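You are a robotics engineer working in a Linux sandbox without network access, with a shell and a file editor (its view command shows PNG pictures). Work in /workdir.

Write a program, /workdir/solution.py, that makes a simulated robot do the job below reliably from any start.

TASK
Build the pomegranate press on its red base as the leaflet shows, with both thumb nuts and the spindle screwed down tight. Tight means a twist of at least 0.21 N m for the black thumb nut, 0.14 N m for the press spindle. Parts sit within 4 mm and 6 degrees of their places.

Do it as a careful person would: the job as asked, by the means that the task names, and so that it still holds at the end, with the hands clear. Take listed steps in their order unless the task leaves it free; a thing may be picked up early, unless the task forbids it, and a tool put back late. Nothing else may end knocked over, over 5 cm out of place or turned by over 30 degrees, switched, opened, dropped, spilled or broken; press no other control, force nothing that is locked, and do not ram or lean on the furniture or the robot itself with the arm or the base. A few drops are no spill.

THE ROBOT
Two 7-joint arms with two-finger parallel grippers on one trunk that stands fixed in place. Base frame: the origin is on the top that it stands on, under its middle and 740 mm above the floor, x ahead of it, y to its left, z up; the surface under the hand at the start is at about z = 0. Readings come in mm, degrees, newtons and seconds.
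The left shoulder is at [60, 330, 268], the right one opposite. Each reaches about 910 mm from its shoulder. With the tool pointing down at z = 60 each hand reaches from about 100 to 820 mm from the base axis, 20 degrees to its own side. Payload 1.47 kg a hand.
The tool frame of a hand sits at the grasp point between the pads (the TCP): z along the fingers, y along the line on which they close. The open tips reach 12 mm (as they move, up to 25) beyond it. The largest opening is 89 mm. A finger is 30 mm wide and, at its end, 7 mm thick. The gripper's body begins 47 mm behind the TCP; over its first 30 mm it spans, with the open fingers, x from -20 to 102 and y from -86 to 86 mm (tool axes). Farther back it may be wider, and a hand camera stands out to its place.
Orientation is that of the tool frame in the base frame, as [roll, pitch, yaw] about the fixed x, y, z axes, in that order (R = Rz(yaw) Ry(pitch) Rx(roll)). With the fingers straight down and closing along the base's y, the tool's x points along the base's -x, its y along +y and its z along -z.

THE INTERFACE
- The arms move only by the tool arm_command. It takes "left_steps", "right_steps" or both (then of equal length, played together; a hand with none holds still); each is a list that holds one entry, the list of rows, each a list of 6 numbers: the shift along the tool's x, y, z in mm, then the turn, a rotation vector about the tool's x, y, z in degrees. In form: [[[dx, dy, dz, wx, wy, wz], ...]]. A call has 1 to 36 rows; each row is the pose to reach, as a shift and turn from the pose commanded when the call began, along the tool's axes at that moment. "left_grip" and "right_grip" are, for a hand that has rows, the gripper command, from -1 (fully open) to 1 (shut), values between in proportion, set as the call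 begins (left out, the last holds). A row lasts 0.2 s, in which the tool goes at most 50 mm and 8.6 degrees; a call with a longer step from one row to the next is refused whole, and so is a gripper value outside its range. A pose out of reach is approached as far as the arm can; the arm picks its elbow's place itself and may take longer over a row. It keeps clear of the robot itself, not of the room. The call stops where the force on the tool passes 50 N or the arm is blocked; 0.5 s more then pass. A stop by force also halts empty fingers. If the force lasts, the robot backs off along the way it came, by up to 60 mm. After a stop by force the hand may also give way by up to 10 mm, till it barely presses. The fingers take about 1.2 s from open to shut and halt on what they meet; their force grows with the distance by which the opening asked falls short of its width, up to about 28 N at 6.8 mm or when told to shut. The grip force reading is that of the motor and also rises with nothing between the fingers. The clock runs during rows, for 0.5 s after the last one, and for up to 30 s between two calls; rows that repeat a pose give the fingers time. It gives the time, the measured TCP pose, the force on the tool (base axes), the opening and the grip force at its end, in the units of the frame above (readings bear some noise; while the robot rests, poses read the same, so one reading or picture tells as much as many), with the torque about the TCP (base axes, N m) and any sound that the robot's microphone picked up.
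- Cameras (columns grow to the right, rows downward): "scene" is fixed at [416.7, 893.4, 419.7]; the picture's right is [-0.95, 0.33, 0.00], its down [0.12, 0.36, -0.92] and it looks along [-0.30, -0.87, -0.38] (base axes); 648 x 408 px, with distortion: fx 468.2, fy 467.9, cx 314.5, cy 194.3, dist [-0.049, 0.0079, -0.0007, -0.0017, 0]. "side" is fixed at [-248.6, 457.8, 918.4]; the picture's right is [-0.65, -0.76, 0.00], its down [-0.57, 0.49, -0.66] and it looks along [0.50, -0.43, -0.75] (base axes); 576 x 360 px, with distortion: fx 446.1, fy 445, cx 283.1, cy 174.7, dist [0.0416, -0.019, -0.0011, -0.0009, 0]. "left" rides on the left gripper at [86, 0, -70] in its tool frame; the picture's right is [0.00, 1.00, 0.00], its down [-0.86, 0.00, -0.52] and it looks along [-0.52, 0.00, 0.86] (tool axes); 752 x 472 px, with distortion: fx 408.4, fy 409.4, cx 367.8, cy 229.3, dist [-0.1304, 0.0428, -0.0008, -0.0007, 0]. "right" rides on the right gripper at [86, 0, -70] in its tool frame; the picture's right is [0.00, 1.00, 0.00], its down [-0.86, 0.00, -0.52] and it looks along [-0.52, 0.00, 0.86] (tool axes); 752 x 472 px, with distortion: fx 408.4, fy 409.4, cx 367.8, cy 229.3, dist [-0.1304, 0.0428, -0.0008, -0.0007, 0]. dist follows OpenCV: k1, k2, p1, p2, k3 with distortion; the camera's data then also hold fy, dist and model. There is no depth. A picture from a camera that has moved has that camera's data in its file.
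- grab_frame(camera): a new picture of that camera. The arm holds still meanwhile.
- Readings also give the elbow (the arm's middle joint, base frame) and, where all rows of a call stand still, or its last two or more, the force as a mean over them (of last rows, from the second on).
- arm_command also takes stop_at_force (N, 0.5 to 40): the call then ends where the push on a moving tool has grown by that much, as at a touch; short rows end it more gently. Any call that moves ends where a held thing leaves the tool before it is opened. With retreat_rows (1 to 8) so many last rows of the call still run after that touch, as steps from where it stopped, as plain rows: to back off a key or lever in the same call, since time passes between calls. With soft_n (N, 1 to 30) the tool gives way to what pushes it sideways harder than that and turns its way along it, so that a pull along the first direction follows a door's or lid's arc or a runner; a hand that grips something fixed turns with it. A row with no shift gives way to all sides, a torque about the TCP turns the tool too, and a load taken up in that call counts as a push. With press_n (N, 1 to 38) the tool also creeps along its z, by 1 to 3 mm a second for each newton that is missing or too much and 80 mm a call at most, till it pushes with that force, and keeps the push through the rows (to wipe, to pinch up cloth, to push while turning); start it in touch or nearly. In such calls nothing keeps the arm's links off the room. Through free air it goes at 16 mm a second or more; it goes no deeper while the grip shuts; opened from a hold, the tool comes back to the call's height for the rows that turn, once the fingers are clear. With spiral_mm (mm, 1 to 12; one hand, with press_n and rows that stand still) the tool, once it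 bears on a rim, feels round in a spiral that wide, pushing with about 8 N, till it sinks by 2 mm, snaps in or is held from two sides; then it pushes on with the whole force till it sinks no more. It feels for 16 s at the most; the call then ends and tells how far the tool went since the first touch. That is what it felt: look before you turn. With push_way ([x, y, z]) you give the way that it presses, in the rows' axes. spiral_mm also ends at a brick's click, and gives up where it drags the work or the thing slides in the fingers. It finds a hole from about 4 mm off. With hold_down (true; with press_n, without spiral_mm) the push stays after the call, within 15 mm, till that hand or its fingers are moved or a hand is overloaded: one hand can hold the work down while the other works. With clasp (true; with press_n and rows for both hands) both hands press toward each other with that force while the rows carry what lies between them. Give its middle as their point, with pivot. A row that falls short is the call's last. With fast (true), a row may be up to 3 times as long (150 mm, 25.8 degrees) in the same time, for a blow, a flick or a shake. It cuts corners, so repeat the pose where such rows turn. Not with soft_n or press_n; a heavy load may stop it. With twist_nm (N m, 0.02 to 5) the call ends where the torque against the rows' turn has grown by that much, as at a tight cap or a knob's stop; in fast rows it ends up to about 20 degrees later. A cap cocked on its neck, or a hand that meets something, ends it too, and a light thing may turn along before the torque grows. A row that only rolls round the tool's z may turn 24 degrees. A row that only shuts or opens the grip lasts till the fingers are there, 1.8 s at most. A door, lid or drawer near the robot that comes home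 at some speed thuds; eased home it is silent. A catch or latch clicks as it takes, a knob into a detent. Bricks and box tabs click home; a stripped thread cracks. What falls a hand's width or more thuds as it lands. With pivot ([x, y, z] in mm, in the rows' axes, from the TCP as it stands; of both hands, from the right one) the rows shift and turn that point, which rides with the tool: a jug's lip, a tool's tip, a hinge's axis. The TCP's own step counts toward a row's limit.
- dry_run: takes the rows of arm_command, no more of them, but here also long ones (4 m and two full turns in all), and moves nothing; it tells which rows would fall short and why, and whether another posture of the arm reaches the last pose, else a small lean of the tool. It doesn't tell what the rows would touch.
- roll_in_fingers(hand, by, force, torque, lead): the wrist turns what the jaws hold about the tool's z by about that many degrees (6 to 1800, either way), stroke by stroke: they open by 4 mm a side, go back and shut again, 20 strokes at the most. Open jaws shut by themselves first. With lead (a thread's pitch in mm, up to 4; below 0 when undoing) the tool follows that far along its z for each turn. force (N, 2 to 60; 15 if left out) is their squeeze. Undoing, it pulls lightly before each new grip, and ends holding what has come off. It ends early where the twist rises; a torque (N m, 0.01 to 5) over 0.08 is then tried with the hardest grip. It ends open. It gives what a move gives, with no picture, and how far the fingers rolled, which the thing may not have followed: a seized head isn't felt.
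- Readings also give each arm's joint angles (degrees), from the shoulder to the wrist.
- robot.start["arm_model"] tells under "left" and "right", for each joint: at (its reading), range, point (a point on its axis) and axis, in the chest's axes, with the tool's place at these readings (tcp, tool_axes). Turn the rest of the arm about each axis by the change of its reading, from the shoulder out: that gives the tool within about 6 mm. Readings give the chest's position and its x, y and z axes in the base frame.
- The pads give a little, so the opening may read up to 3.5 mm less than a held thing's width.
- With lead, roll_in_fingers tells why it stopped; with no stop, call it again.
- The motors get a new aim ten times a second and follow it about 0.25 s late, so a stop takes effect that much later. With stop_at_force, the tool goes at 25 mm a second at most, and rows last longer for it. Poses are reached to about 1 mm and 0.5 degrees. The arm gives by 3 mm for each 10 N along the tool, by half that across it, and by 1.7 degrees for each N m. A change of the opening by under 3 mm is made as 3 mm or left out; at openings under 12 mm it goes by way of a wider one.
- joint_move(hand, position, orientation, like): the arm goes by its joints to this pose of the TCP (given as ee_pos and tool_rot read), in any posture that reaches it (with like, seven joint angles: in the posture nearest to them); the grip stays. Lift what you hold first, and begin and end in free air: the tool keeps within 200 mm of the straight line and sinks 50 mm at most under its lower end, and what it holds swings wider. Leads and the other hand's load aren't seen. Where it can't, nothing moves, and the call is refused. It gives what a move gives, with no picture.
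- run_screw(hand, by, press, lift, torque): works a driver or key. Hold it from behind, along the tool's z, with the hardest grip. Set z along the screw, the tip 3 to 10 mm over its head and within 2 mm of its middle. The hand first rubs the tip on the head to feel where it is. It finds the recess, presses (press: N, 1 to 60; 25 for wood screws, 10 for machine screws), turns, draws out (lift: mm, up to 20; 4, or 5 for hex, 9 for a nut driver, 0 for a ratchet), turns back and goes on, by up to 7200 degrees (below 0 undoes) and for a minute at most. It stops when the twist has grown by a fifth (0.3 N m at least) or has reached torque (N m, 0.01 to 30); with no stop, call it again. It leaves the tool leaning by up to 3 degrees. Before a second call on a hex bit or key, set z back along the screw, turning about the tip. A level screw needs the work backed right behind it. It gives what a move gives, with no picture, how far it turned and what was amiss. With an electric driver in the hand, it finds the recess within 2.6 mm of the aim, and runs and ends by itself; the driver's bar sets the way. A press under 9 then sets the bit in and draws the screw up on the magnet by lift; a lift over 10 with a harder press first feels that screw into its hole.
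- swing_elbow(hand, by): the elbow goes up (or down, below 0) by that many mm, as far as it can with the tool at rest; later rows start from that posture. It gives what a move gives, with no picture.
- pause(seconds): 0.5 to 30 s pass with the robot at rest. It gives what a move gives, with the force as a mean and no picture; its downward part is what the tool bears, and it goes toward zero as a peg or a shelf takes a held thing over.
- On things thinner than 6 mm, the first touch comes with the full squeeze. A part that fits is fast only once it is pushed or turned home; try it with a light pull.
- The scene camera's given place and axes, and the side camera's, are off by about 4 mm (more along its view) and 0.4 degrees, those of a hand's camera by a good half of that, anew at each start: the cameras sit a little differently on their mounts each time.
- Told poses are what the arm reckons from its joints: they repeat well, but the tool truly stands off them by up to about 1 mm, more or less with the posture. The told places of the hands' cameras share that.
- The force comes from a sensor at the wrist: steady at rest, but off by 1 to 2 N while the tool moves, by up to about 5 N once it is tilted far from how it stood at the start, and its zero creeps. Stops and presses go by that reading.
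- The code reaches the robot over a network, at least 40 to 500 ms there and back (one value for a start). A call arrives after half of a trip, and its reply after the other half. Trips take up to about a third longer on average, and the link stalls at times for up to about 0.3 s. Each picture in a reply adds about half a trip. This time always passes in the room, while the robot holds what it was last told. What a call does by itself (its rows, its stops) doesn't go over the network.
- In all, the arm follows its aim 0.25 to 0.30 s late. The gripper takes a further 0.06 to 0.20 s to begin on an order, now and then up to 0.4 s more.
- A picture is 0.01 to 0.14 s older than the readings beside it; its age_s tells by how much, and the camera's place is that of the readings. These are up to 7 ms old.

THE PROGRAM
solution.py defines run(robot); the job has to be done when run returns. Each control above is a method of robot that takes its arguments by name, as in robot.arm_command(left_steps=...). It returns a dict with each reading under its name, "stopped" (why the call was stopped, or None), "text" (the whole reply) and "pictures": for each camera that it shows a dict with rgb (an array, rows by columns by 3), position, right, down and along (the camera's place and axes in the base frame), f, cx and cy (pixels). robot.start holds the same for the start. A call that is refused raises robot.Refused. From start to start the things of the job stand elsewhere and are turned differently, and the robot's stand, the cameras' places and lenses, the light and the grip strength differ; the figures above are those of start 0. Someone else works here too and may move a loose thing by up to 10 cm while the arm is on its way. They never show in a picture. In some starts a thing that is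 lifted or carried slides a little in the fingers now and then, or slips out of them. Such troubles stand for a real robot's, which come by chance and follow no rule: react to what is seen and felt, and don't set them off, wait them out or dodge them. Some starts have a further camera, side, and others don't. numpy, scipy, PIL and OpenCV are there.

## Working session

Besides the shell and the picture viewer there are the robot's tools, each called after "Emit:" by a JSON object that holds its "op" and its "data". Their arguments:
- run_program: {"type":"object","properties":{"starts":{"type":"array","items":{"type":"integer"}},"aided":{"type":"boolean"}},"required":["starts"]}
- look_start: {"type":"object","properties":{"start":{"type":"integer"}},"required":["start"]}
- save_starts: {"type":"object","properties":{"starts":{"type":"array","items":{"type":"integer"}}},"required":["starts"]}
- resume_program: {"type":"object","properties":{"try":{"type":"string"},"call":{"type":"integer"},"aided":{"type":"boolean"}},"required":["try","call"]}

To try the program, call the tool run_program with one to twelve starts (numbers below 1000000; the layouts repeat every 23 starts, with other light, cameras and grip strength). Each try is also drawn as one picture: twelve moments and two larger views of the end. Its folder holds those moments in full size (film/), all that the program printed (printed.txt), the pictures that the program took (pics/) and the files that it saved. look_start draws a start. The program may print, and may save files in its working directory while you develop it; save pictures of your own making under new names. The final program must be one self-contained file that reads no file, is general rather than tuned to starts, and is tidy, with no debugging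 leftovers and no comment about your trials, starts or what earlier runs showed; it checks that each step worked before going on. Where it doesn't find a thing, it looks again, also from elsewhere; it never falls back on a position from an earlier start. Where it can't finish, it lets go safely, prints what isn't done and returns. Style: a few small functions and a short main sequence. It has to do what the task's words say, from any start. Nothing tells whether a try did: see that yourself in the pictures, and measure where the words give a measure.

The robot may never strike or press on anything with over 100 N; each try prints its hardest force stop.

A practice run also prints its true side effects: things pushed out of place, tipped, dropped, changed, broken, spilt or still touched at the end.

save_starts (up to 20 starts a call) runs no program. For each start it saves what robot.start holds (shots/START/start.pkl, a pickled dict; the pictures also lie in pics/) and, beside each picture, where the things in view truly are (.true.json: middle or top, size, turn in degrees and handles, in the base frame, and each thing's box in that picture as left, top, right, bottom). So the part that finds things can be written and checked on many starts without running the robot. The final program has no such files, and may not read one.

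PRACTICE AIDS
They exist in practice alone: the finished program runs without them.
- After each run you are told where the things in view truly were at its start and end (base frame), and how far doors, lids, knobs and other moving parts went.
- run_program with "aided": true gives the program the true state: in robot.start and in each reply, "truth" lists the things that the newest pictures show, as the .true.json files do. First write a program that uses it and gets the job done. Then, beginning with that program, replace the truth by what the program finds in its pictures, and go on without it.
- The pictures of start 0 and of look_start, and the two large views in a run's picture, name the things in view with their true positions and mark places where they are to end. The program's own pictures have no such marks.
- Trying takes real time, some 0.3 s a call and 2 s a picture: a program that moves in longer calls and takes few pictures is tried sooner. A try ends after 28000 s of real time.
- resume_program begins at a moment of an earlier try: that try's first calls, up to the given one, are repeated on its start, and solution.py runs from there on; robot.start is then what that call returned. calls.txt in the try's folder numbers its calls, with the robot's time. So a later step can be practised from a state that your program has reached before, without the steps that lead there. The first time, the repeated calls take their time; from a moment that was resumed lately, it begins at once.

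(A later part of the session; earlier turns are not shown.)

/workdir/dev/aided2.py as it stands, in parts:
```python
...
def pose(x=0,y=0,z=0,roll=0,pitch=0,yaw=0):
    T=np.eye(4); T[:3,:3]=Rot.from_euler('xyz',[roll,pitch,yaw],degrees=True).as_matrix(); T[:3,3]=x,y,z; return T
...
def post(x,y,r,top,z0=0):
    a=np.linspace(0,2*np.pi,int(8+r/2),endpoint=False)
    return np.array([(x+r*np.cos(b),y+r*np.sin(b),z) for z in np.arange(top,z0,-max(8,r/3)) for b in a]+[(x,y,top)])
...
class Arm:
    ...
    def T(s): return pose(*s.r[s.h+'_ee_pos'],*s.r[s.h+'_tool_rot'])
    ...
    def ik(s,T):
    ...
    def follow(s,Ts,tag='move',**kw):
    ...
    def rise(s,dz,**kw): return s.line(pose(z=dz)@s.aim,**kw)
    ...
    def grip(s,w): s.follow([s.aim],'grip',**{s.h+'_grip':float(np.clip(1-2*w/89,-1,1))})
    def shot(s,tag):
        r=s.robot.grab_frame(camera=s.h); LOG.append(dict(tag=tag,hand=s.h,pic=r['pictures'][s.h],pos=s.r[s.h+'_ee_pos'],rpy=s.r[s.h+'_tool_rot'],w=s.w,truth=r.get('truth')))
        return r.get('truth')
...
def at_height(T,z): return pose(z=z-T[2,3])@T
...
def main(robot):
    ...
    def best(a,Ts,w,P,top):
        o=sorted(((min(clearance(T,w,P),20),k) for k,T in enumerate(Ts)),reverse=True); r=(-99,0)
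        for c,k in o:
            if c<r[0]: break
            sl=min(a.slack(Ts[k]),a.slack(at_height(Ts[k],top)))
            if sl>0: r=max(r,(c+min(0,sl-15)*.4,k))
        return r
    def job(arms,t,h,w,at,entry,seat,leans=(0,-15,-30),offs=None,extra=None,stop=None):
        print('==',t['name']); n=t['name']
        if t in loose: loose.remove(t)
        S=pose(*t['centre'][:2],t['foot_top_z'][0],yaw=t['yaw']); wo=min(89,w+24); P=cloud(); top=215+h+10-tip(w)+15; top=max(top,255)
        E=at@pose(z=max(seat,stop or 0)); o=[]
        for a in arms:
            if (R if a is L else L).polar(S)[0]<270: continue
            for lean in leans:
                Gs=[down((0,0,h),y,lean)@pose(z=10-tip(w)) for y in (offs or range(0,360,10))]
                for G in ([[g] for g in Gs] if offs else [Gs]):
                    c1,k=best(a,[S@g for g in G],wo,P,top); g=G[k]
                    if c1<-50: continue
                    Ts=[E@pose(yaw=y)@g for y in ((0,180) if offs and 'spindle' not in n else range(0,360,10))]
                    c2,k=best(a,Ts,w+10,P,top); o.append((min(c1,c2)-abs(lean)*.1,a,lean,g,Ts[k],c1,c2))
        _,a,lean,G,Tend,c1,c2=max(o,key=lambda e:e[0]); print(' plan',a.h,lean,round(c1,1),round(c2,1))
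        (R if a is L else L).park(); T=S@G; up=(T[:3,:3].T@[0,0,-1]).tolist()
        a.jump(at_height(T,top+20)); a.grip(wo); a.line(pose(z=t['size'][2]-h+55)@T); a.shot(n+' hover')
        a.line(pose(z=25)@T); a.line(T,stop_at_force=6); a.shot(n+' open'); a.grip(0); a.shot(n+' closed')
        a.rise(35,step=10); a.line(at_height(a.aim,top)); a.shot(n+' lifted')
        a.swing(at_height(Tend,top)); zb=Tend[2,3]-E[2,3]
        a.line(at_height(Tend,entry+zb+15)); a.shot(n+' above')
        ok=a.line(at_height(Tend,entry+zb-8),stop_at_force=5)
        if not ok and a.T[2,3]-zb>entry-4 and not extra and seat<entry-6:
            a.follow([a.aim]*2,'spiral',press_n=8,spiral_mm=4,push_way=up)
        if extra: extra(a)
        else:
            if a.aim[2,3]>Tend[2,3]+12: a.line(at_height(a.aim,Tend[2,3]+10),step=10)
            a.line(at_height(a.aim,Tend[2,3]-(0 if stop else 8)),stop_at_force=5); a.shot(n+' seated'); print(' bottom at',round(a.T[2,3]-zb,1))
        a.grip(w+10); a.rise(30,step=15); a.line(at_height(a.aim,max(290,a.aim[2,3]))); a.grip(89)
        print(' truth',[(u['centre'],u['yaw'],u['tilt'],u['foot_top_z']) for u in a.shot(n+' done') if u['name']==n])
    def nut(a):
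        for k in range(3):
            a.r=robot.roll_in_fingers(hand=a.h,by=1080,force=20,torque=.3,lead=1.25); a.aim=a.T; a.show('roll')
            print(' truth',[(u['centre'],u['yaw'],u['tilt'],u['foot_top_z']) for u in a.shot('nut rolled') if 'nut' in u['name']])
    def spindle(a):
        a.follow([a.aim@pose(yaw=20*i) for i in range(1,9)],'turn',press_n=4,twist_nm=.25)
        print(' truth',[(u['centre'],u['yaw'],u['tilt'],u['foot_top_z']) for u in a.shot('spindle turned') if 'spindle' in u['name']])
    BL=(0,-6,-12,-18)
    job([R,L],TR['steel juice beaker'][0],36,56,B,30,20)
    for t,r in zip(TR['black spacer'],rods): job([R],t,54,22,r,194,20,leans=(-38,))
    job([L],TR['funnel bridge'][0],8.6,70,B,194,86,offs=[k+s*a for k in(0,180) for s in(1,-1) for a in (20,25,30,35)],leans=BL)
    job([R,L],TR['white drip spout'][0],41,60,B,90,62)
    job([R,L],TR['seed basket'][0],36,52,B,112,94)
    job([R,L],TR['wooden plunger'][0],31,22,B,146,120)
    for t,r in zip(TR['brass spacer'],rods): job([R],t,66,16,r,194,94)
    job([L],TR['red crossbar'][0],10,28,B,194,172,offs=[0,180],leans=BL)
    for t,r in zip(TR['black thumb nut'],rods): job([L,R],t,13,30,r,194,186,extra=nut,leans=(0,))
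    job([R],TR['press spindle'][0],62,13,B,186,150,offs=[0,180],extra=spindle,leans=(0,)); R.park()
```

Emit:
{"op": "run_program", "data": {"starts": [0], "aided": true}}

```text
start 0: the program ran to its end; ended at 755 s after 323 calls; force stops 1, the hardest at 58 N; side effects: none; picture: runs/010_start0/film.png
truly, at the start (base frame, mm): red press base middle [236.0, 93.0, 97.0], turned -89.0 degrees; steel juice beaker middle [129.0, -240.0, 26.0], turned -178.0 degrees; black spacer middle [403.0, -221.0, 42.0], turned 173.0 degrees; brass spacer middle [390.0, -326.0, 48.0], turned 173.0 degrees; black spacer middle [396.0, -274.0, 42.0], turned 173.0 degrees; brass spacer middle [383.0, -379.0, 48.0], turned 173.0 degrees; funnel bridge middle [242.0, 378.0, 18.0], turned 21.0 degrees; white drip spout middle [301.0, -229.0, 34.0], turned 173.0 degrees; seed basket middle [125.0, 38.0, 25.0], turned -168.0 degrees; wooden plunger middle [118.0, 176.0, 17.0], turned -153.0 degrees; red crossbar middle [273.0, 298.0, 21.0], turned 21.0 degrees; black thumb nut middle [362.0, 210.0, 9.0], turned 151.0 degrees; black thumb nut middle [361.0, 15.0, 9.0], turned 180.0 degrees; press spindle middle [287.0, -343.0, 46.0], turned -97.0 degrees; leaflet middle [519.0, 84.0, 133.0], turned -87.0 degrees; bar rest middle [257.0, 340.0, 7.0], turned 21.0 degrees
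truly, at the end (base frame, mm): red press base middle [236.0, 93.0, 97.0], turned -89.0 degrees; steel juice beaker middle [235.0, 93.0, 46.0], turned -79.0 degrees; black spacer middle [235.0, 171.0, 53.0], turned 49.0 degrees; brass spacer middle [234.0, 171.0, 133.0], turned -112.0 degrees; black spacer middle [238.0, 15.0, 53.0], turned -133.0 degrees; brass spacer middle [237.0, 15.0, 133.0], turned -169.0 degrees; funnel bridge middle [236.0, 93.0, 90.0], turned -89.0 degrees; white drip spout middle [236.0, 94.0, 91.0], turned 155.0 degrees; seed basket middle [239.0, 100.0, 130.0], turned -83.0 degrees; wooden plunger middle [118.0, 176.0, 17.0], turned -153.0 degrees; red crossbar middle [235.0, 93.0, 179.0], turned 91.0 degrees; black thumb nut middle [235.0, 171.0, 195.0], turned 147.0 degrees; black thumb nut middle [237.0, 15.0, 195.0], turned -156.0 degrees; press spindle middle [235.0, 93.0, 201.0], turned 101.0 degrees; rock salt jar middle [270.0, 595.0, 74.0], turned 180.0 degrees; peppercorn jar middle [365.0, 595.0, 74.0], turned 180.0 degrees
 M [-0.01, 0.12, 0.0] [-2, -48, -1, 169, -1, 60, -85] ['stops so far: 1, the hardest at 58 N']
  move t=728.5 r [ 286.7 -342.8  114.5] -97.1 w 36.4 F [0.6, 0.1, 0.1] M [-0.02, 0.1, 0.0] [-2, -44, -1, 172, -1, 51, -85] ['stops so far: 1, the hardest at 58 N']
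  move t=730.3 r [ 287.1 -343.3   89. ] -97.1 w 36.4 F [0.8, 0.0, 0.2] M [-0.01, 0.13, 0.0] [-2, -38, -2, 175, -2, 44, -85] ['stops so far: 1, the hardest at 58 N']
  grip t=732.2 r [ 287.1 -343.2   89. ] -97.1 w 16.0 F [1.1, 0.0, -0.1] M [-0.01, 0.16, -0.01] [-2, -38, -2, 175, -2, 44, -85] ['stops so far: 1, the hardest at 58 N']
  move t=734.1 r [ 287.  -343.3  124.9] -97.1 w 16.0 F [0.9, 0.0, -1.0] M [-0.01, 0.14, -0.01] [-2, -45, -2, 172, -2, 54, -85] ['stops so far: 1, the hardest at 58 N']
  move t=735.8 r [ 286.3 -343.1  276.5] -97.1 w 16.0 F [0.8, 0.1, -0.7] M [-0.01, 0.12, -0.01] [-2, -52, -1, 149, -1, 83, -85] ['stops so far: 1, the hardest at 58 N']
  swing t=740.5 r [236.3  92.8 277.2] -98.8 w 16.0 F [1.0, -0.3, -0.7] M [0.05, 0.15, 0.0] [15, -6, 50, 113, 5, 71, -18] ['stops so far: 1, the hardest at 58 N']
  move t=741.4 r [235.8  92.9 277.9] -98.8 w 16.0 F [0.9, 0.2, -0.7] M [-0.03, 0.13, -0.01] [15, -6, 50, 113, 5, 71, -18] ['stops so far: 1, the hardest at 58 N']
  move t=743.4 r [236.   92.6 255. ] -98.8 w 16.0 F [0.9, -0.1, -0.5] M [0.02, 0.14, 0.0] [15, -5, 50, 116, 4, 67, -17] ['stops so far: 1, the hardest at 58 N']
  turn t=745.7 r [235.8  92.8 244.6] 100.9 w 16.0 F [0.2, -1.0, 2.6] M [-0.02, 0.16, -0.02] [7, -5, 59, 117, 5, 66, 143] ['stops so far: 1, the hardest at 58 N']
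 truth [([235.0, 93.0, 201.0], 101.0, 0, [167.0, 234.0])]
  grip t=747.7 r [235.8  92.8 243.5] 100.9 w 23.2 F [1.1, 0.1, 0.1] M [-0.01, 0.18, 0.0] [7, -5, 59, 117, 5, 66, 143] ['stops so far: 1, the hardest at 58 N']
  move t=749.1 r [235.8  92.6 273. ] 100.9 w 23.2 F [1.0, -0.3, 0.0] M [0.05, 0.14, -0.01] [7, -7, 58, 113, 6, 71, 142] ['stops so far: 1, the hardest at 58 N']
  move t=750.0 r [235.4  92.3 288.5] 100.9 w 23.2 F [1.1, 0.0, -0.2] M [-0.01, 0.17, -0.01] [7, -8, 57, 111, 7, 73, 141] ['stops so far: 1, the hardest at 58 N']
  grip t=752.0 r [235.4  92.4 288.4] 100.9 w 88.8 F [1.1, 0.3, -0.2] M [-0.05, 0.17, -0.01] [7, -8, 57, 111, 7, 73, 141] ['stops so far: 1, the hardest at 58 N']
 truth [([235.0, 93.0, 201.0], 101.0, 0, [167.0, 234.0])]
  jump t=755.1 r [ 401.4 -519.4  329.6] 60.1 w 88.8 F [0.8, 0.1, 0.0] M [-0.02, 0.13, -0.01] [-30, -17, 0, 118, 0, 79, 91] ['stops so far: 1, the hardest at 58 N']
```

```bash
cd /workdir && sed "s/\['stops so far: 1, the hardest at 58 N'\]//; s/M \[[^]]*\] //" runs/010_start0/printed.txt | awk '/== funnel/{p=1} p' | grep -v 'jump\|swing' | cut -c1-420 | awk '/== brass/{p=1} /== red/{p=0} !p' | head -150
```

```text
== funnel bridge
 plan left -6 15.5 16.1
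  grip t=114.7 l [242.8 377.7 275.2] 176.2 w 88.8 F [-0.1, -0.3, -0.1] [-12, -55, 0, 150, -2, 91, -16] 
  move t=116.6 l [242.6 378.1  86.1] 176.2 w 88.8 F [-0.3, -0.7, 0.2] [-12, -44, -1, 177, -3, 53, -15] 
  move t=118.0 l [242.5 377.9  55.3] 176.2 w 88.8 F [-0.1, -0.5, -0.1] [-12, -36, -1, 179, -4, 43, -14] 
  move t=119.8 l [243.  377.5  29.7] 176.2 w 88.8 F [-0.1, -0.4, 0.2] [-13, -27, -1, 180, -4, 33, -14] 
  grip t=122.2 l [243.  377.5  29.8] 176.2 w 69.6 F [0.1, -0.4, 0.3] [-13, -27, -1, 180, -4, 33, -14] 
  move t=124.1 l [242.3 377.6  64.9] 176.2 w 69.6 F [-0.2, -0.4, -1.4] [-12, -39, -1, 179, -4, 46, -14] 
  move t=126.1 l [242.5 377.4 254.6] 176.2 w 69.6 F [0.1, -0.5, -1.2] [-11, -56, -1, 153, -2, 88, -15] 
  move t=130.9 l [235.   92.  226.1] 65.9 w 69.6 F [0.1, -0.2, -1.2] [35, -34, 19, 146, 5, 70, -65] 
  move t=132.9 l [235.3  92.  203.2] 65.9 w 69.6 F [-0.2, 0.1, -1.0] [36, -33, 20, 149, 6, 65, -65] 
  move t=135.7 l [235.4  92.  112.7] 65.9 w 69.6 F [0.4, -0.2, -1.0] [35, -23, 23, 158, 5, 47, -62] 
  move t=137.2 l [235.7  91.5 102.4] 65.9 w 69.6 F [-0.2, -0.4, -1.0] [34, -21, 23, 159, 4, 44, -61] ["stopped in row 1 (left hand): the force on the tool changed by as mu
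 bottom at 85.4
  grip t=138.8 l [235.7  91.6 102.3] 66.0 w 80.0 F [-0.2, -0.4, 0.1] [34, -21, 23, 159, 4, 44, -61] 
  move t=140.1 l [235.3  92.1 132.2] 66.0 w 80.0 F [-0.1, -0.2, -0.3] [35, -26, 22, 156, 5, 51, -62] 
  move t=141.8 l [235.5  93.  288.8] 65.9 w 80.0 F [0.1, -0.4, 0.2] [36, -35, 16, 137, 4, 80, -66] 
  grip t=143.1 l [235.5  92.6 289.9] 65.9 w 88.8 F [-0.2, 0.1, -0.3] [36, -35, 16, 136, 4, 80, -65] 
 truth [([236.0, 92.0, 90.0], -89.0, 0, [85.0, 95.0])]
== white drip spout
 plan right 0 20.0 20.0
  grip t=151.7 r [ 301.  -229.2  279.8] 142.9 w 84.0 F [0.4, -0.6, 0.1] [21, -44, 1, 145, 1, 79, 59] 
  move t=153.4 r [ 300.3 -228.8  122. ] 142.9 w 84.0 F [0.1, -0.6, 0.1] [20, -34, 3, 166, 2, 48, 58] 
  move t=154.7 r [ 300.8 -228.6   88.6] 142.8 w 84.0 F [0.7, -0.5, 0.5] [20, -28, 3, 169, 2, 40, 58] 
  move t=156.4 r [ 300.9 -228.9   64. ] 142.8 w 84.0 F [0.3, -0.5, 0.4] [20, -22, 4, 170, 2, 32, 58] 
  grip t=159.0 r [ 300.9 -228.9   64.3] 142.8 w 59.6 F [0.1, -0.4, 0.9] [20, -22, 4, 170, 2, 32, 58] 
  move t=160.9 r [ 300.2 -229.3   99.1] 142.8 w 59.6 F [0.0, 0.0, -0.1] [21, -30, 2, 168, 1, 42, 59] 
  move t=162.7 r [ 300.3 -229.2  259.7] 142.8 w 59.6 F [-0.1, -0.6, -0.5] [20, -44, 2, 148, 2, 76, 58] 
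  move t=167.6 r [235.5  92.9 156.9] 121.1 w 59.6 F [0.1, -0.7, 0.3] [28, 3, 40, 126, -3, 51, 128] 
  move t=169.6 r [235.6  92.7 134.3] 121.1 w 59.6 F [0.1, -0.5, -0.4] [29, 6, 39, 128, -5, 47, 130] 
  move t=170.8 r [235.8  92.7 123.1] 121.1 w 59.6 F [0.2, -0.6, -0.2] [29, 8, 39, 128, -7, 46, 131] 
  move t=172.0 r [236.1  93.  121.2] 121.1 w 59.6 F [-0.4, -1.0, 0.7] [29, 8, 39, 128, -7, 45, 131] ["stopped in row 1 (right hand): the force on the tool changed by as m
 bottom at 69.4
  grip t=173.7 r [236.1  93.  121.1] 121.1 w 69.6 F [-0.1, -0.6, 0.1] [29, 8, 39, 128, -7, 45, 131] 
  move t=174.8 r [235.6  93.2 151.3] 121.1 w 69.6 F [0.1, -0.8, 0.0] [29, 4, 39, 127, -3, 50, 129] 
  move t=176.3 r [236.   92.6 289.7] 121.1 w 69.6 F [0.3, -0.6, -0.1] [28, -5, 38, 111, 4, 73, 124] 
  grip t=177.7 r [235.9  93.  289.9] 121.1 w 88.4 F [0.2, -0.3, 0.2] [28, -5, 38, 111, 3, 73, 124] 
 truth [([236.0, 93.0, 91.0], 151.0, 0, [69.0, 113.0])]
== seed basket
 plan right 0 15.7 20.0
  grip t=184.1 r [125.1  37.5 274.5] -128.1 w 75.6 F [0.2, -0.6, 0.4] [77, -20, 3, 130, 1, 71, 27] 
  move t=185.8 r [124.9  37.4 116.8] -128.1 w 75.6 F [-0.1, -0.7, 0.1] [75, -8, 5, 146, 1, 42, 27] 
  move t=187.3 r [124.8  37.5  73.1] -128.1 w 75.6 F [0.2, -0.5, 0.0] [74, -2, 6, 148, 0, 33, 28] 
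  move t=189.1 r [124.9  38.2  48.2] -128.1 w 75.6 F [0.1, -0.3, 0.5] [74, 2, 6, 149, -1, 28, 29] 
  grip t=191.6 r [124.9  38.   48.4] -128.1 w 52.0 F [0.2, -0.6, 0.5] [74, 2, 6, 149, -1, 28, 29] 
  move t=193.5 r [125.1  37.4  83.5] -128.1 w 52.0 F [0.1, -0.3, -0.9] [74, -4, 6, 148, 1, 35, 28] 
  move t=195.4 r [125.2  38.1 255.3] -128.1 w 52.0 F [-0.1, -0.3, -0.7] [76, -20, 4, 132, 1, 67, 27] 
  move t=199.6 r [236.4  93.2 176. ] -59.2 w 52.0 F [0.5, -0.4, -1.0] [74, 1, -6, 125, 0, 54, -54] 
  move t=201.6 r [236.1  92.8 152.2] -59.1 w 52.0 F [0.3, -0.2, -0.8] [73, 3, -6, 126, 1, 50, -54] 
  move t=202.9 r [236.1  92.6 147.6] -59.1 w 52.0 F [0.0, -0.7, 0.9] [73, 4, -6, 127, 1, 50, -54] ["stopped in row 1 (right hand): the force on the tool changed by as m
 bottom at 99.3
  grip t=204.6 r [236.1  92.7 147.5] -59.1 w 62.4 F [-0.1, -0.2, 0.2] [73, 4, -6, 127, 1, 50, -54] 
  move t=205.9 r [236.1  92.6 178.1] -59.1 w 62.4 F [0.1, -0.5, 0.4] [73, 1, -6, 124, 0, 54, -54] 
  move t=207.4 r [235.8  92.6 289.1] -59.1 w 62.4 F [0.2, -0.4, -0.2] [72, -4, -4, 112, 0, 73, -53] 
  grip t=209.0 r [235.8  92.9 289.3] -59.1 w 88.8 F [0.3, -0.2, 0.3] [72, -4, -4, 111, 0, 73, -53] 
 truth [([236.0, 93.0, 124.0], -99.0, 0, [99.0, 149.0])]
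== wooden plunger
 plan left -15 20.0 20.0
  grip t=220.0 l [121.4 173.3 274.8] 136.9 w 45.6 F [-0.1, -0.3, 0.0] [59, -51, 1, 147, 6, 98, 17] 
  move t=221.7 l [121.  173.5 104.1] 136.8 w 45.6 F [-0.9, -0.5, 2.7] [60, -43, 3, 172, 8, 65, 15] 
  move t=223.4 l [124.2 167.6  80.7] 136.9 w 45.6 F [-1.7, 1.6, 2.8] [62, -47, 7, 179, 8, 55, 18] ['stops so far: 1, the hardest at 58 N', 'stopped in row 1 (left hand): the force on the tool passed its limit at 58 N (the readings are from after the stop); the commanded pose is now the measured one']
  move t=224.6 l [124.2 167.3  81.7] 136.9 w 45.6 F [-2.2, 1.1, 2.4] [61, -47, 7, 178, 8, 55, 18] ['stops so far: 1, the hardest at 58 N', "stopped in row 1 (left hand)
  grip t=226.6 l [124.3 167.6  81.7] 136.9 w 0.0 F [-2.8, 1.5, 3.4] [61, -46, 7, 178, 8, 56, 18] 
  move t=228.5 l [124.6 168.  115.8] 137.0 w 0.0 F [0.1, -0.3, 0.0] [60, -51, 6, 174, 8, 66, 17] 
  move t=230.1 l [126.6 166.5 254.4] 137.0 w 0.0 F [0.2, -0.1, 0.0] [59, -56, 4, 153, 5, 91, 18] 
  move t=233.3 l [239.8  89.1 203.5] 121.1 w 0.0 F [-0.1, -0.1, 0.3] [58, -18, -4, 138, -2, 77, -4] 
  move t=235.3 l [239.9  89.3 180.1] 121.1 w 0.0 F [0.0, -0.2, 0.2] [58, -17, -4, 140, -2, 72, -4] 
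  move t=236.2 l [239.2  89.7 172. ] 121.1 w 0.0 F [-0.2, -0.4, 0.1] [58, -16, -4, 141, -2, 71, -4] 
  move t=237.9 l [239.   89.3 158.4] 121.2 w 0.0 F [0.4, 0.3, 1.1] [58, -15, -3, 142, -2, 68, -4] ['stops so far: 1, the hardest at 58 N', "stopped in row 1 (left hand)
 bottom at 112.9
  grip t=239.8 l [239.1  89.3 158.9] 121.2 w 32.0 F [0.0, 0.9, 2.4] [58, -15, -3, 142, -2, 68, -4] 
  move t=241.2 l [239.5  89.5 188.5] 121.2 w 32.0 F [-0.1, -0.2, -1.1] [57, -17, -3, 139, -2, 74, -4] 
  move t=242.8 l [239.2  89.8 289.8] 121.1 w 32.0 F [-0.1, -0.2, -1.3] [56, -21, -2, 126, -1, 91, -4] 
  grip t=244.5 l [239.2  89.8 290. ] 121.1 w 88.8 F [0.0, -0.4, -0.3] [56, -21, -2, 126, -2, 91, -4] ['heard: thud', 'stops so far: 1, the hardest at 58 N']
 truth [([118.0, 176.0, 17.0], -153.0, 0, [0.0, 34.0])]
== red crossbar
 plan left -6 20.0 20.0
  grip t=322.7 l [274.4 298.8 274.9] -159.0 w 52.0 F [0.2, -0.2, 0.1] [5, -49, 0, 147, 3, 87, 26] 
  move t=324.7 l [274.3 298.2  98.3] -159.0 w 52.0 F [0.2, -0.2, 0.2] [5, -37, 1, 171, 4, 52, 24] 
  move t=325.9 l [273.6 299.   64.1] -159.0 w 52.0 F [-0.3, -0.4, 0.1] [5, -30, 1, 174, 5, 42, 23] 
  move t=327.7 l [274.6 298.9  38.8] -159.0 w 52.0 F [-0.2, -0.2, 0.2] [6, -22, 1, 175, 6, 33, 23] 
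  grip t=329.5 l [274.5 299.   38.8] -159.0 w 28.0 F [-0.1, 0.0, 0.2] [6, -22, 1, 175, 6, 33, 23] 
  move t=331.4 l [274.2 298.6  74.3] -159.0 w 28.0 F [-0.1, 0.2, -2.0] [5, -32, 2, 173, 5, 45, 24] 
  move t=333.3 l [273.5 298.7 254.7] -159.0 w 28.0 F [0.1, -0.5, -1.5] [4, -49, 1, 151, 3, 84, 25] 
  move t=337.2 l [235.8  94.3 233.8] -89.0 w 28.0 F [0.2, 0.2, -1.7] [0, -54, 39, 149, 37, 78, 109] 
  move t=339.2 l [235.9  94.4 211.1] -89.0 w 28.0 F [0.1, -0.1, -1.5] [1, -53, 41, 152, 39, 74, 108] 
  move t=340.1 l [235.8  94.5 206.5] -89.0 w 28.0 F [0.2, -0.1, -1.7] [1, -53, 42, 153, 40, 73, 108] 
  move t=341.7 l [235.8  94.2 197. ] -89.0 w 28.0 F [0.0, -0.1, -0.7] [1, -53, 43, 154, 40, 71, 108] ['stops so far: 1, the hardest at 58 N', "stopped in row 1 (left hand)
 bottom at 172.3
  grip t=343.4 l [235.8  94.3 197. ] -89.0 w 37.6 F [0.2, 0.0, 0.4] [1, -53, 43, 154, 40, 71, 108] 
  move t=344.6 l [235.4  94.2 227.1] -89.0 w 37.6 F [0.4, -0.1, 0.0] [0, -54, 40, 150, 38, 76, 109] 
  move t=345.7 l [236.3  94.5 289.9] -89.0 w 37.6 F [0.1, 0.0, 0.0] [-1, -53, 34, 141, 32, 85, 111] 
  grip t=347.5 l [236.3  94.6 290. ] -89.0 w 88.8 F [0.2, -0.2, 0.4] [-1, -53, 34, 141, 32, 85, 111] 
 truth [([236.0, 93.0, 179.0], 91.0, 0, [172.0, 186.0])]
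== black thumb nut
 plan left 0 18.1 16.2
  grip t=351.6 l [362.4 210.1 275. ] -118.9 w 53.6 F [0.4, 0.4, 0.3] [23, -30, -1, 137, 0, 73, 83] 
  move t=353.6 l [361.7 209.8  87.8] -118.9 w 53.6 F [0.2, -0.1, 0.1] [21, -13, 0, 157, 0, 36, 83] 
  move t=354.9 l [361.4 210.3  53.3] -118.9 w 53.6 F [0.0, 0.0, 0.4] [21, -7, 1, 158, 0, 28, 83] 
  move t=356.6 l [361.7 210.1  27.9] -118.9 w 53.6 F [0.1, 0.2, 0.4] [21, -1, 1, 159, 0, 23, 83] 
  grip t=358.4 l [361.6 210.1  27.9] -118.9 w 30.0 F [0.0, 0.4, 0.1] [21, -1, 1, 159, 0, 23, 83] 
  move t=360.3 l [361.6 210.2  62.4] -118.9 w 30.0 F [0.2, 0.0, -0.2] [21, -8, 1, 158, 0, 30, 82] 
  move t=362.4 l [361.3 210.5 254.5] -118.9 w 30.0 F [0.2, 0.0, -0.4] [22, -30, 0, 140, 0, 70, 83] 
  move t=365.4 l [234.2 171.1 236.9] -109.2 w 30.0 F [-0.1, -0.2, 0.0] [27, -51, 12, 155, 9, 76, 103] 
  move t=367.5 l [235.  169.9 221.4] -109.3 w 30.0 F [-1.2, -2.8, 0.5] [27, -51, 12, 157, 10, 73, 103] ['stops so far: 1, the hardest at 58 N', "stopped in row 1 (left hand)
  roll t=433.0 l [235.1 170.9 217.4] 70.1 w 45.2 F [-0.2, 0.2, 0.0] [46, -49, -3, 158, -3, 72, -65] ['stops so far: 1, the hardest at 58 N', 'fingers rolled: 1080.0', 'strokes: 7']
 truth [([235.0, 171.0, 199.0], 161.0, 0, [190.0, 208.0]), ([361.0, 15.0, 9.0], 180.0, 0, [0.0, 18.0])]
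  roll t=499.9 l [234.7 170.3 214.2] -91.2 w 45.2 F [-0.2, 0.2, 0.1] [115, -83, -46, 153, -47, 102, -176] ['stops so far: 1, the hardest at 58 N', 'fingers rolled: 1060.0', 'strokes: 7']
 truth [([235.0, 171.0, 195.0], 180.0, 0, [186.0, 204.0]), ([361.0, 15.0, 9.0], 180.0, 0, [0.0, 18.0])]
  roll t=523.8 l [235.1 171.  213.8] 44.3 w 45.2 F [-0.3, 0.4, 0.2] [76, -56, -27, 157, -24, 77, -70] ['stops so far: 1, the hardest at 58 N', 'fingers rolled: 32.0', 'stro
 truth [([235.0, 171.0, 195.0], 147.0, 0, [186.0, 204.0]), ([361.0, 15.0, 9.0], 180.0, 0, [0.0, 18.0])]
  grip t=525.4 l [235.1 171.  213.8] 44.3 w 40.4 F [-0.3, 0.3, 0.2] [76, -56, -27, 157, -24, 77, -70] 
  move t=526.9 l [235.  171.5 243.4] 44.3 w 40.4 F [-0.1, 0.4, -0.3] [77, -56, -25, 153, -21, 81, -70] 
  move t=528.0 l [235.1 171.2 289.8] 44.3 w 40.4 F [0.1, -0.2, 0.1] [78, -55, -23, 145, -19, 88, -70] 
  grip t=529.8 l [235.  171.1 290.2] 44.3 w 88.8 F [-0.3, -0.1, 0.0] [78, -55, -23, 145, -19, 88, -70] 
 truth [([235.0, 171.0, 195.0], 147.0, 0, [186.0, 204.0]), ([361.0, 15.0, 9.0], 180.0, 0, [0.0, 18.0])]
== black thumb nut
 plan left 0 20.0 16.2
  grip t=534.8 l [361.1  15.1 275.1] 140.2 w 54.0 F [-0.1, 0.0, 0.1] [46, -8, 0, 118, 0, 70, 6] 
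  move t=536.8 l [360.8  14.7  87.6] 140.2 w 54.0 F [-0.3, 0.2, 0.0] [45, 6, 2, 135, 0, 39, 7] 
  move t=538.2 l [360.8  15.   52.2] 140.2 w 54.0 F [-0.2, 0.1, 0.1] [44, 11, 2, 136, -1, 33, 7] 
  move t=540.0 l [360.9  14.6  27.7] 140.2 w 54.0 F [-0.3, 0.1, 0.3] [44, 15, 2, 136, -1, 29, 8] 
  grip t=541.9 l [360.8  14.7  27.9] 140.2 w 29.6 F [-0.4, 0.1, 0.2] [44, 15, 2, 136, -1, 29, 7] 
  move t=543.9 l [361.5  14.7  63.1] 140.1 w 29.6 F [-0.2, -0.2, -0.1] [44, 10, 2, 135, 0, 35, 7] 
  move t=545.9 l [360.3  15.5 254.6] 140.2 w 29.6 F [-0.4, 0.0, -0.8] [43, -7, 3, 121, 1, 67, 6] 
  move t=549.1 l [237.3  15.  236.1] -179.1 w 29.6 F [-0.4, 0.1, -0.1] [46, -22, 13, 136, 5, 65, 57] 
  move t=551.1 l [237.7  14.8 221.1] -179.1 w 29.6 F [0.1, -0.4, 0.4] [46, -21, 14, 138, 6, 62, 57] ['stops so far: 1, the hardest at 58 N', "stopped in row 1 (left hand)
  roll t=617.5 l [238.1  14.3 217.3] 0.6 w 44.4 F [-0.4, 0.2, 0.2] [93, -23, -29, 138, -13, 63, -108] ['stops so far: 1, the hardest at 58 N', 'fingers rolled: 1080.0', 'strokes: 7']
 truth [([235.0, 171.0, 195.0], 147.0, 0, [186.0, 204.0]), ([237.0, 15.0, 199.0], -135.0, 0, [190.0, 208.0])]
  roll t=683.2 l [237.6  14.4 214.5] -90.0 w 44.4 F [-0.2, -0.4, 0.1] [133, -44, -60, 136, -39, 75, -175] ['stops so far: 1, the hardest at 58 N', 'fingers rolled: 990.0', 'strokes: 7']
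 truth [([235.0, 171.0, 195.0], 147.0, 0, [186.0, 204.0]), ([237.0, 15.0, 195.0], -45.0, 0, [186.0, 204.0])]
  roll t=707.4 l [237.1  14.9 214.2] -20.6 w 44.4 F [-0.5, 0.1, 0.0] [105, -27, -40, 139, -20, 64, -123] ['stops so far: 1, the hardest at 58 N', 'fingers rolled: 85.0', 'stro
 truth [([235.0, 171.0, 195.0], 147.0, 0, [186.0, 204.0]), ([237.0, 15.0, 195.0], -156.0, 0, [186.0, 204.0])]
  grip t=708.9 l [237.   14.9 214.2] -20.6 w 40.4 F [-0.5, 0.0, -0.2] [105, -27, -40, 139, -20, 64, -123] 
  move t=710.0 l [237.6  15.1 244.1] -20.6 w 40.4 F [-0.4, -0.1, 0.2] [104, -28, -38, 135, -19, 69, -123] 
  move t=711.2 l [236.7  15.  290.2] -20.6 w 40.4 F [-0.5, -0.2, -0.6] [104, -29, -35, 129, -18, 76, -124] 
  grip t=713.1 l [236.8  14.7 290.1] -20.6 w 88.8 F [-0.5, -0.4, -0.3] [104, -29, -35, 129, -17, 76, -124] 
 truth [([235.0, 171.0, 195.0], 147.0, 0, [186.0, 204.0]), ([237.0, 15.0, 195.0], -156.0, 0, [186.0, 204.0])]
== press spindle
 plan right 0 20.0 20.0
  grip t=725.0 r [ 286.7 -342.8  296.8] -97.1 w 36.4 F [0.7, 0.1, -0.1] [-2, -51, -1, 146, -1, 86, -85] 
  move t=727.0 r [ 287.  -342.5  148.5] -97.1 w 36.4 F [0.7, 0.1, -0.1] [-2, -48, -1, 169, -1, 60, -85] 
  move t=728.5 r [ 286.7 -342.8  114.5] -97.1 w 36.4 F [0.6, 0.1, 0.1] [-2, -44, -1, 172, -1, 51, -85] 
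  move t=730.3 r [ 287.1 -343.3   89. ] -97.1 w 36.4 F [0.8, 0.0, 0.2] [-2, -38, -2, 175, -2, 44, -85] 
  grip t=732.2 r [ 287.1 -343.2   89. ] -97.1 w 16.0 F [1.1, 0.0, -0.1] [-2, -38, -2, 175, -2, 44, -85] 
  move t=734.1 r [ 287.  -343.3  124.9] -97.1 w 16.0 F [0.9, 0.0, -1.0] [-2, -45, -2, 172, -2, 54, -85] 
  move t=735.8 r [ 286.3 -343.1  276.5] -97.1 w 16.0 F [0.8, 0.1, -0.7] [-2, -52, -1, 149, -1, 83, -85] 
  move t=741.4 r [235.8  92.9 277.9] -98.8 w 16.0 F [0.9, 0.2, -0.7] [15, -6, 50, 113, 5, 71, -18] 
  move t=743.4 r [236.   92.6 255. ] -98.8 w 16.0 F [0.9, -0.1, -0.5] [15, -5, 50, 116, 4, 67, -17] 
  turn t=745.7 r [235.8  92.8 244.6] 100.9 w 16.0 F [0.2, -1.0, 2.6] [7, -5, 59, 117, 5, 66, 143] 
```

View /workdir/runs/010_start0/film.png

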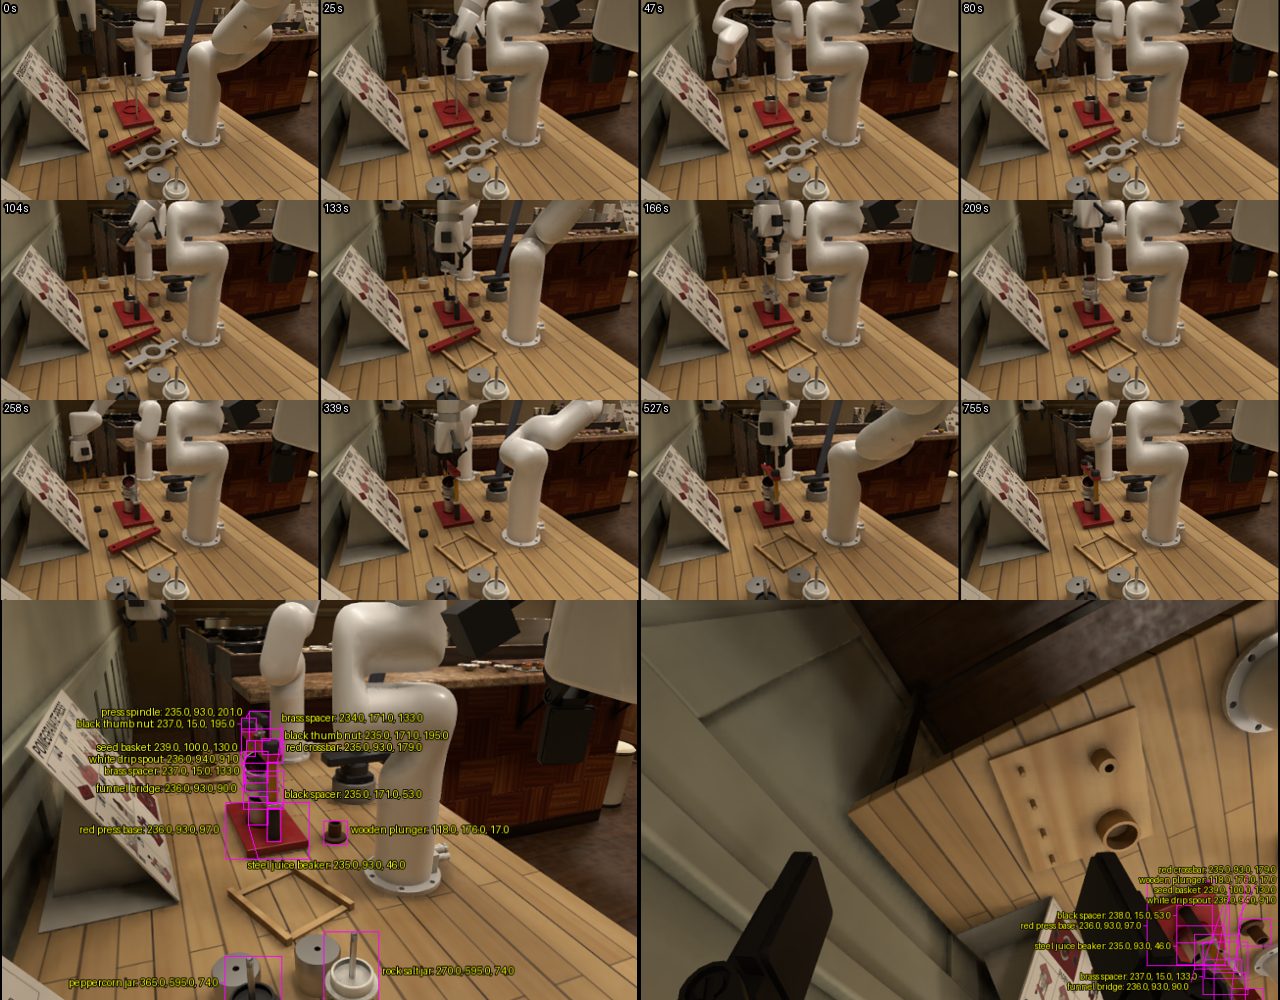

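```bash
cd /workdir && grep 'roll t' runs/010_start0/printed.txt | cut -c100-500; python3 - <<'E'
s=open('dev/aided2.py').read()
s=s.replace("        a.grip(w+10); a.rise(30,step=15)","        if 'bridge' in n or 'cross' in n: fixed.extend(post(*(at@pose(x))[:2,3],14,seat+t['size'][2],seat) for x in range(-78,79,13))\n        if 'cross' not in n: fixed.append(post(*at[:2,3],w/2,seat+t['size'][2],seat))\n        a.grip(w+10); a.rise(30,step=15)")
i=s.index("    def nut(a):"); j=s.index("    BL=")
s=s[:i]+'''    def tr(a,n): print(' truth',[(u['centre'],u['yaw'],u['tilt'],u['foot_top_z']) for u in a.shot(n+' turned') if n in u['name'] and u['centre'][2]>100])
    def strokes(a,n,wo,goal):
        sg=a.ax[0,2]; C=a.aim.copy()
        def here(): T=at_height(a.aim,a.T[2,3]); return T
        for k in range(30):
            ok=a.follow([a.aim@pose(yaw=20*i) for i in range(1,10)],'turn',press_n=3,twist_nm=.07)
            if k%3==0 or not ok: tr(a,n)
            if not ok and a.T[2,3]<(219 if n=='nut' else 243):
                for i in range(40):
                    a.follow([a.aim@pose(yaw=3)],'step')
                    if abs(a.r[a.h+'_ft_torque'][2])>goal: break
                tr(a,n); a.grip(wo); tr(a,n); return
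            a.grip(wo); a.follow([a.aim@pose(yaw=-20*i) for i in range(1,10)],'back'); a.grip(0)
    def nut(a): strokes(a,'nut',42,.33)
    def spindle(a): strokes(a,'spindle',70,.24)
'''+s[j:]
s=s.replace("c2,k=best(a,Ts,w+10,P,top);","c2,k=best(a,[T for T in Ts if not extra or (a.ik(T) is not None and -115<a.ik(T)[6]*a.ax[0,2]<-65)] or Ts,w+10,P,top); Ts=[T for T in Ts if not extra or (a.ik(T) is not None and -115<a.ik(T)[6]*a.ax[0,2]<-65)] or Ts;")
s=s.replace("B,90,62)","B,95,69)").replace("B,112,94)","B,113,99)").replace("B,146,120)","B,149,125)").replace("B,194,86,","B,194,85,")
open('dev/aided2.py','w').write(s)
E
cp dev/aided2.py solution.py
```

```text
 -3, 158, -3, 72, -65] ['stops so far: 1, the hardest at 58 N', 'fingers rolled: 1080.0', 'strokes: 7']
3, -46, 153, -47, 102, -176] ['stops so far: 1, the hardest at 58 N', 'fingers rolled: 1060.0', 'strokes: 7']
 -27, 157, -24, 77, -70] ['stops so far: 1, the hardest at 58 N', 'fingers rolled: 32.0', 'stro
 -29, 138, -13, 63, -108] ['stops so far: 1, the hardest at 58 N', 'fingers rolled: 1080.0', 'strokes: 7']
44, -60, 136, -39, 75, -175] ['stops so far: 1, the hardest at 58 N', 'fingers rolled: 990.0', 'strokes: 7']
, -40, 139, -20, 64, -123] ['stops so far: 1, the hardest at 58 N', 'fingers rolled: 85.0', 'stro
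```

Emit:
{"op": "run_program", "data": {"starts": [0], "aided": true}}

```text
start 0: the program ran to its end; ended at 720 s after 490 calls; force stops 0; side effects: none; picture: runs/011_start0/film.png
truly, at the start (base frame, mm): red press base middle [236.0, 93.0, 97.0], turned -89.0 degrees; steel juice beaker middle [129.0, -240.0, 26.0], turned -178.0 degrees; black spacer middle [403.0, -221.0, 42.0], turned 173.0 degrees; brass spacer middle [390.0, -326.0, 48.0], turned 173.0 degrees; black spacer middle [396.0, -274.0, 42.0], turned 173.0 degrees; brass spacer middle [383.0, -379.0, 48.0], turned 173.0 degrees; funnel bridge middle [242.0, 378.0, 18.0], turned 21.0 degrees; white drip spout middle [301.0, -229.0, 34.0], turned 173.0 degrees; seed basket middle [125.0, 38.0, 25.0], turned -168.0 degrees; wooden plunger middle [118.0, 176.0, 17.0], turned -153.0 degrees; red crossbar middle [273.0, 298.0, 21.0], turned 21.0 degrees; black thumb nut middle [362.0, 210.0, 9.0], turned 151.0 degrees; black thumb nut middle [361.0, 15.0, 9.0], turned 180.0 degrees; press spindle middle [287.0, -343.0, 46.0], turned -97.0 degrees; leaflet middle [519.0, 84.0, 133.0], turned -87.0 degrees; bar rest middle [257.0, 340.0, 7.0], turned 21.0 degrees
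truly, at the end (base frame, mm): red press base middle [236.0, 92.0, 97.0], turned -89.0 degrees; steel juice beaker middle [235.0, 93.0, 46.0], turned -79.0 degrees; black spacer middle [235.0, 171.0, 53.0], turned 48.0 degrees; brass spacer middle [235.0, 171.0, 133.0], turned -113.0 degrees; black spacer middle [238.0, 15.0, 53.0], turned -133.0 degrees; brass spacer middle [237.0, 15.0, 133.0], turned -169.0 degrees; funnel bridge middle [236.0, 93.0, 90.0], turned -89.0 degrees; white drip spout middle [236.0, 94.0, 91.0], turned -95.0 degrees; seed basket middle [370.0, 184.0, 26.0], turned 141.0 degrees; wooden plunger middle [136.0, 102.0, 17.0], turned -154.0 degrees; red crossbar middle [236.0, 93.0, 179.0], turned -90.0 degrees; black thumb nut middle [345.0, 238.0, 9.0], turned 132.0 degrees; black thumb nut middle [237.0, 14.0, 199.0], turned -84.0 degrees; press spindle middle [236.0, 93.0, 193.0], turned -158.0 degrees; rock salt jar middle [270.0, 595.0, 74.0], turned 180.0 degrees; peppercorn jar middle [365.0, 595.0, 74.0], turned 180.0 degrees
, 62, -115] 
  grip t=690.6 r [235.9  92.7 222.3] 1.1 w 15.6 F [0.4, 0.4, 0.1] M [-0.01, 0.06, 0.0] [36, -2, 31, 120, 1, 62, -115] 
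  turn t=693.1 r [236.5  93.2 221.5] -179.3 w 15.6 F [0.2, -1.2, 2.5] M [0.02, 0.06, 0.02] [32, -2, 34, 120, 1, 62, 66] 
  grip t=694.9 r [236.2  92.8 219.8] -178.8 w 70.0 F [0.6, 0.1, -0.1] M [-0.01, 0.11, -0.01] [33, -2, 34, 120, 1, 62, 65] 
  back t=697.4 r [236.3  93.2 220.2] 1.2 w 70.0 F [0.6, 0.0, 0.0] M [0.0, 0.11, -0.01] [36, -2, 31, 120, 1, 61, -115] 
  grip t=699.4 r [236.1  93.1 220. ] 1.0 w 15.6 F [0.5, -0.8, 0.1] M [0.02, 0.09, 0.0] [36, -2, 31, 120, 1, 61, -114] 
  turn t=701.8 r [236.1  93.1 219.7] -143.2 w 15.6 F [0.1, -0.5, 0.8] M [0.0, 0.08, -0.03] [33, -2, 34, 120, 1, 62, 30] ['stopped in row 9 (right hand): the torque grew by the amount asked; 
 truth [([236.0, 93.0, 193.0], -143.0, 0, [159.0, 226.0])]
  step t=703.1 r [236.1  93.1 219.7] -146.3 w 15.6 F [0.4, -0.2, -0.1] M [-0.01, 0.05, 0.15] [33, -2, 34, 120, 1, 62, 33] 
  step t=704.0 r [236.   93.1 219.7] -149.1 w 15.6 F [0.5, -0.2, 0.1] M [-0.03, 0.06, 0.21] [33, -2, 34, 120, 1, 62, 36] 
  step t=705.0 r [236.   93.1 219.7] -152.2 w 15.6 F [1.0, -0.4, 0.3] M [0.03, 0.13, 0.23] [33, -2, 34, 120, 1, 62, 39] 
  step t=706.0 r [236.   93.1 219.7] -155.1 w 15.6 F [0.7, 0.0, 0.2] M [-0.03, 0.08, 0.21] [33, -2, 34, 120, 1, 62, 42] 
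  step t=706.9 r [236.   93.1 219.6] -158.1 w 15.6 F [0.8, -0.2, 0.5] M [-0.01, 0.1, 0.24] [33, -2, 34, 120, 1, 62, 45] 
  step t=707.9 r [236.   93.2 219.6] -159.5 w 16.4 F [1.6, -1.1, 0.2] M [0.03, 0.09, 1.03] [33, -2, 34, 120, 1, 62, 46] 
 truth [([236.0, 93.0, 193.0], -158.0, 0, [159.0, 226.0])]
  grip t=710.0 r [236.2  93.2 219.5] -161.7 w 70.0 F [0.5, 0.0, -0.2] M [0.01, 0.09, -0.01] [33, -2, 34, 120, 1, 62, 48] 
 truth [([236.0, 93.0, 193.0], -158.0, 0, [159.0, 226.0])]
  grip t=712.0 r [236.2  93.2 219.5] -161.7 w 22.8 F [0.8, 0.2, 0.0] M [-0.02, 0.14, -0.01] [33, -2, 34, 120, 1, 62, 48] 
  move t=713.4 r [235.9  93.  249.6] -161.8 w 22.8 F [0.9, 0.1, 0.0] M [-0.01, 0.14, -0.01] [33, -4, 34, 117, 2, 66, 48] 
  move t=714.6 r [236.4  92.6 290.2] -161.7 w 22.8 F [0.8, -0.3, 0.1] M [0.03, 0.13, 0.0] [33, -5, 33, 111, 3, 73, 47] 
  grip t=716.3 r [236.4  92.5 289.9] -161.7 w 88.8 F [0.6, -0.4, 0.0] M [0.06, 0.11, 0.0] [33, -5, 33, 111, 3, 73, 47] 
 truth [([236.0, 93.0, 193.0], -158.0, 0, [159.0, 226.0])]
  jump t=719.6 r [ 401.4 -519.4  330. ] 60.0 w 88.8 F [0.8, 0.5, 0.0] M [-0.08, 0.14, -0.01] [-29, -17, 0, 118, 0, 79, 91]
```

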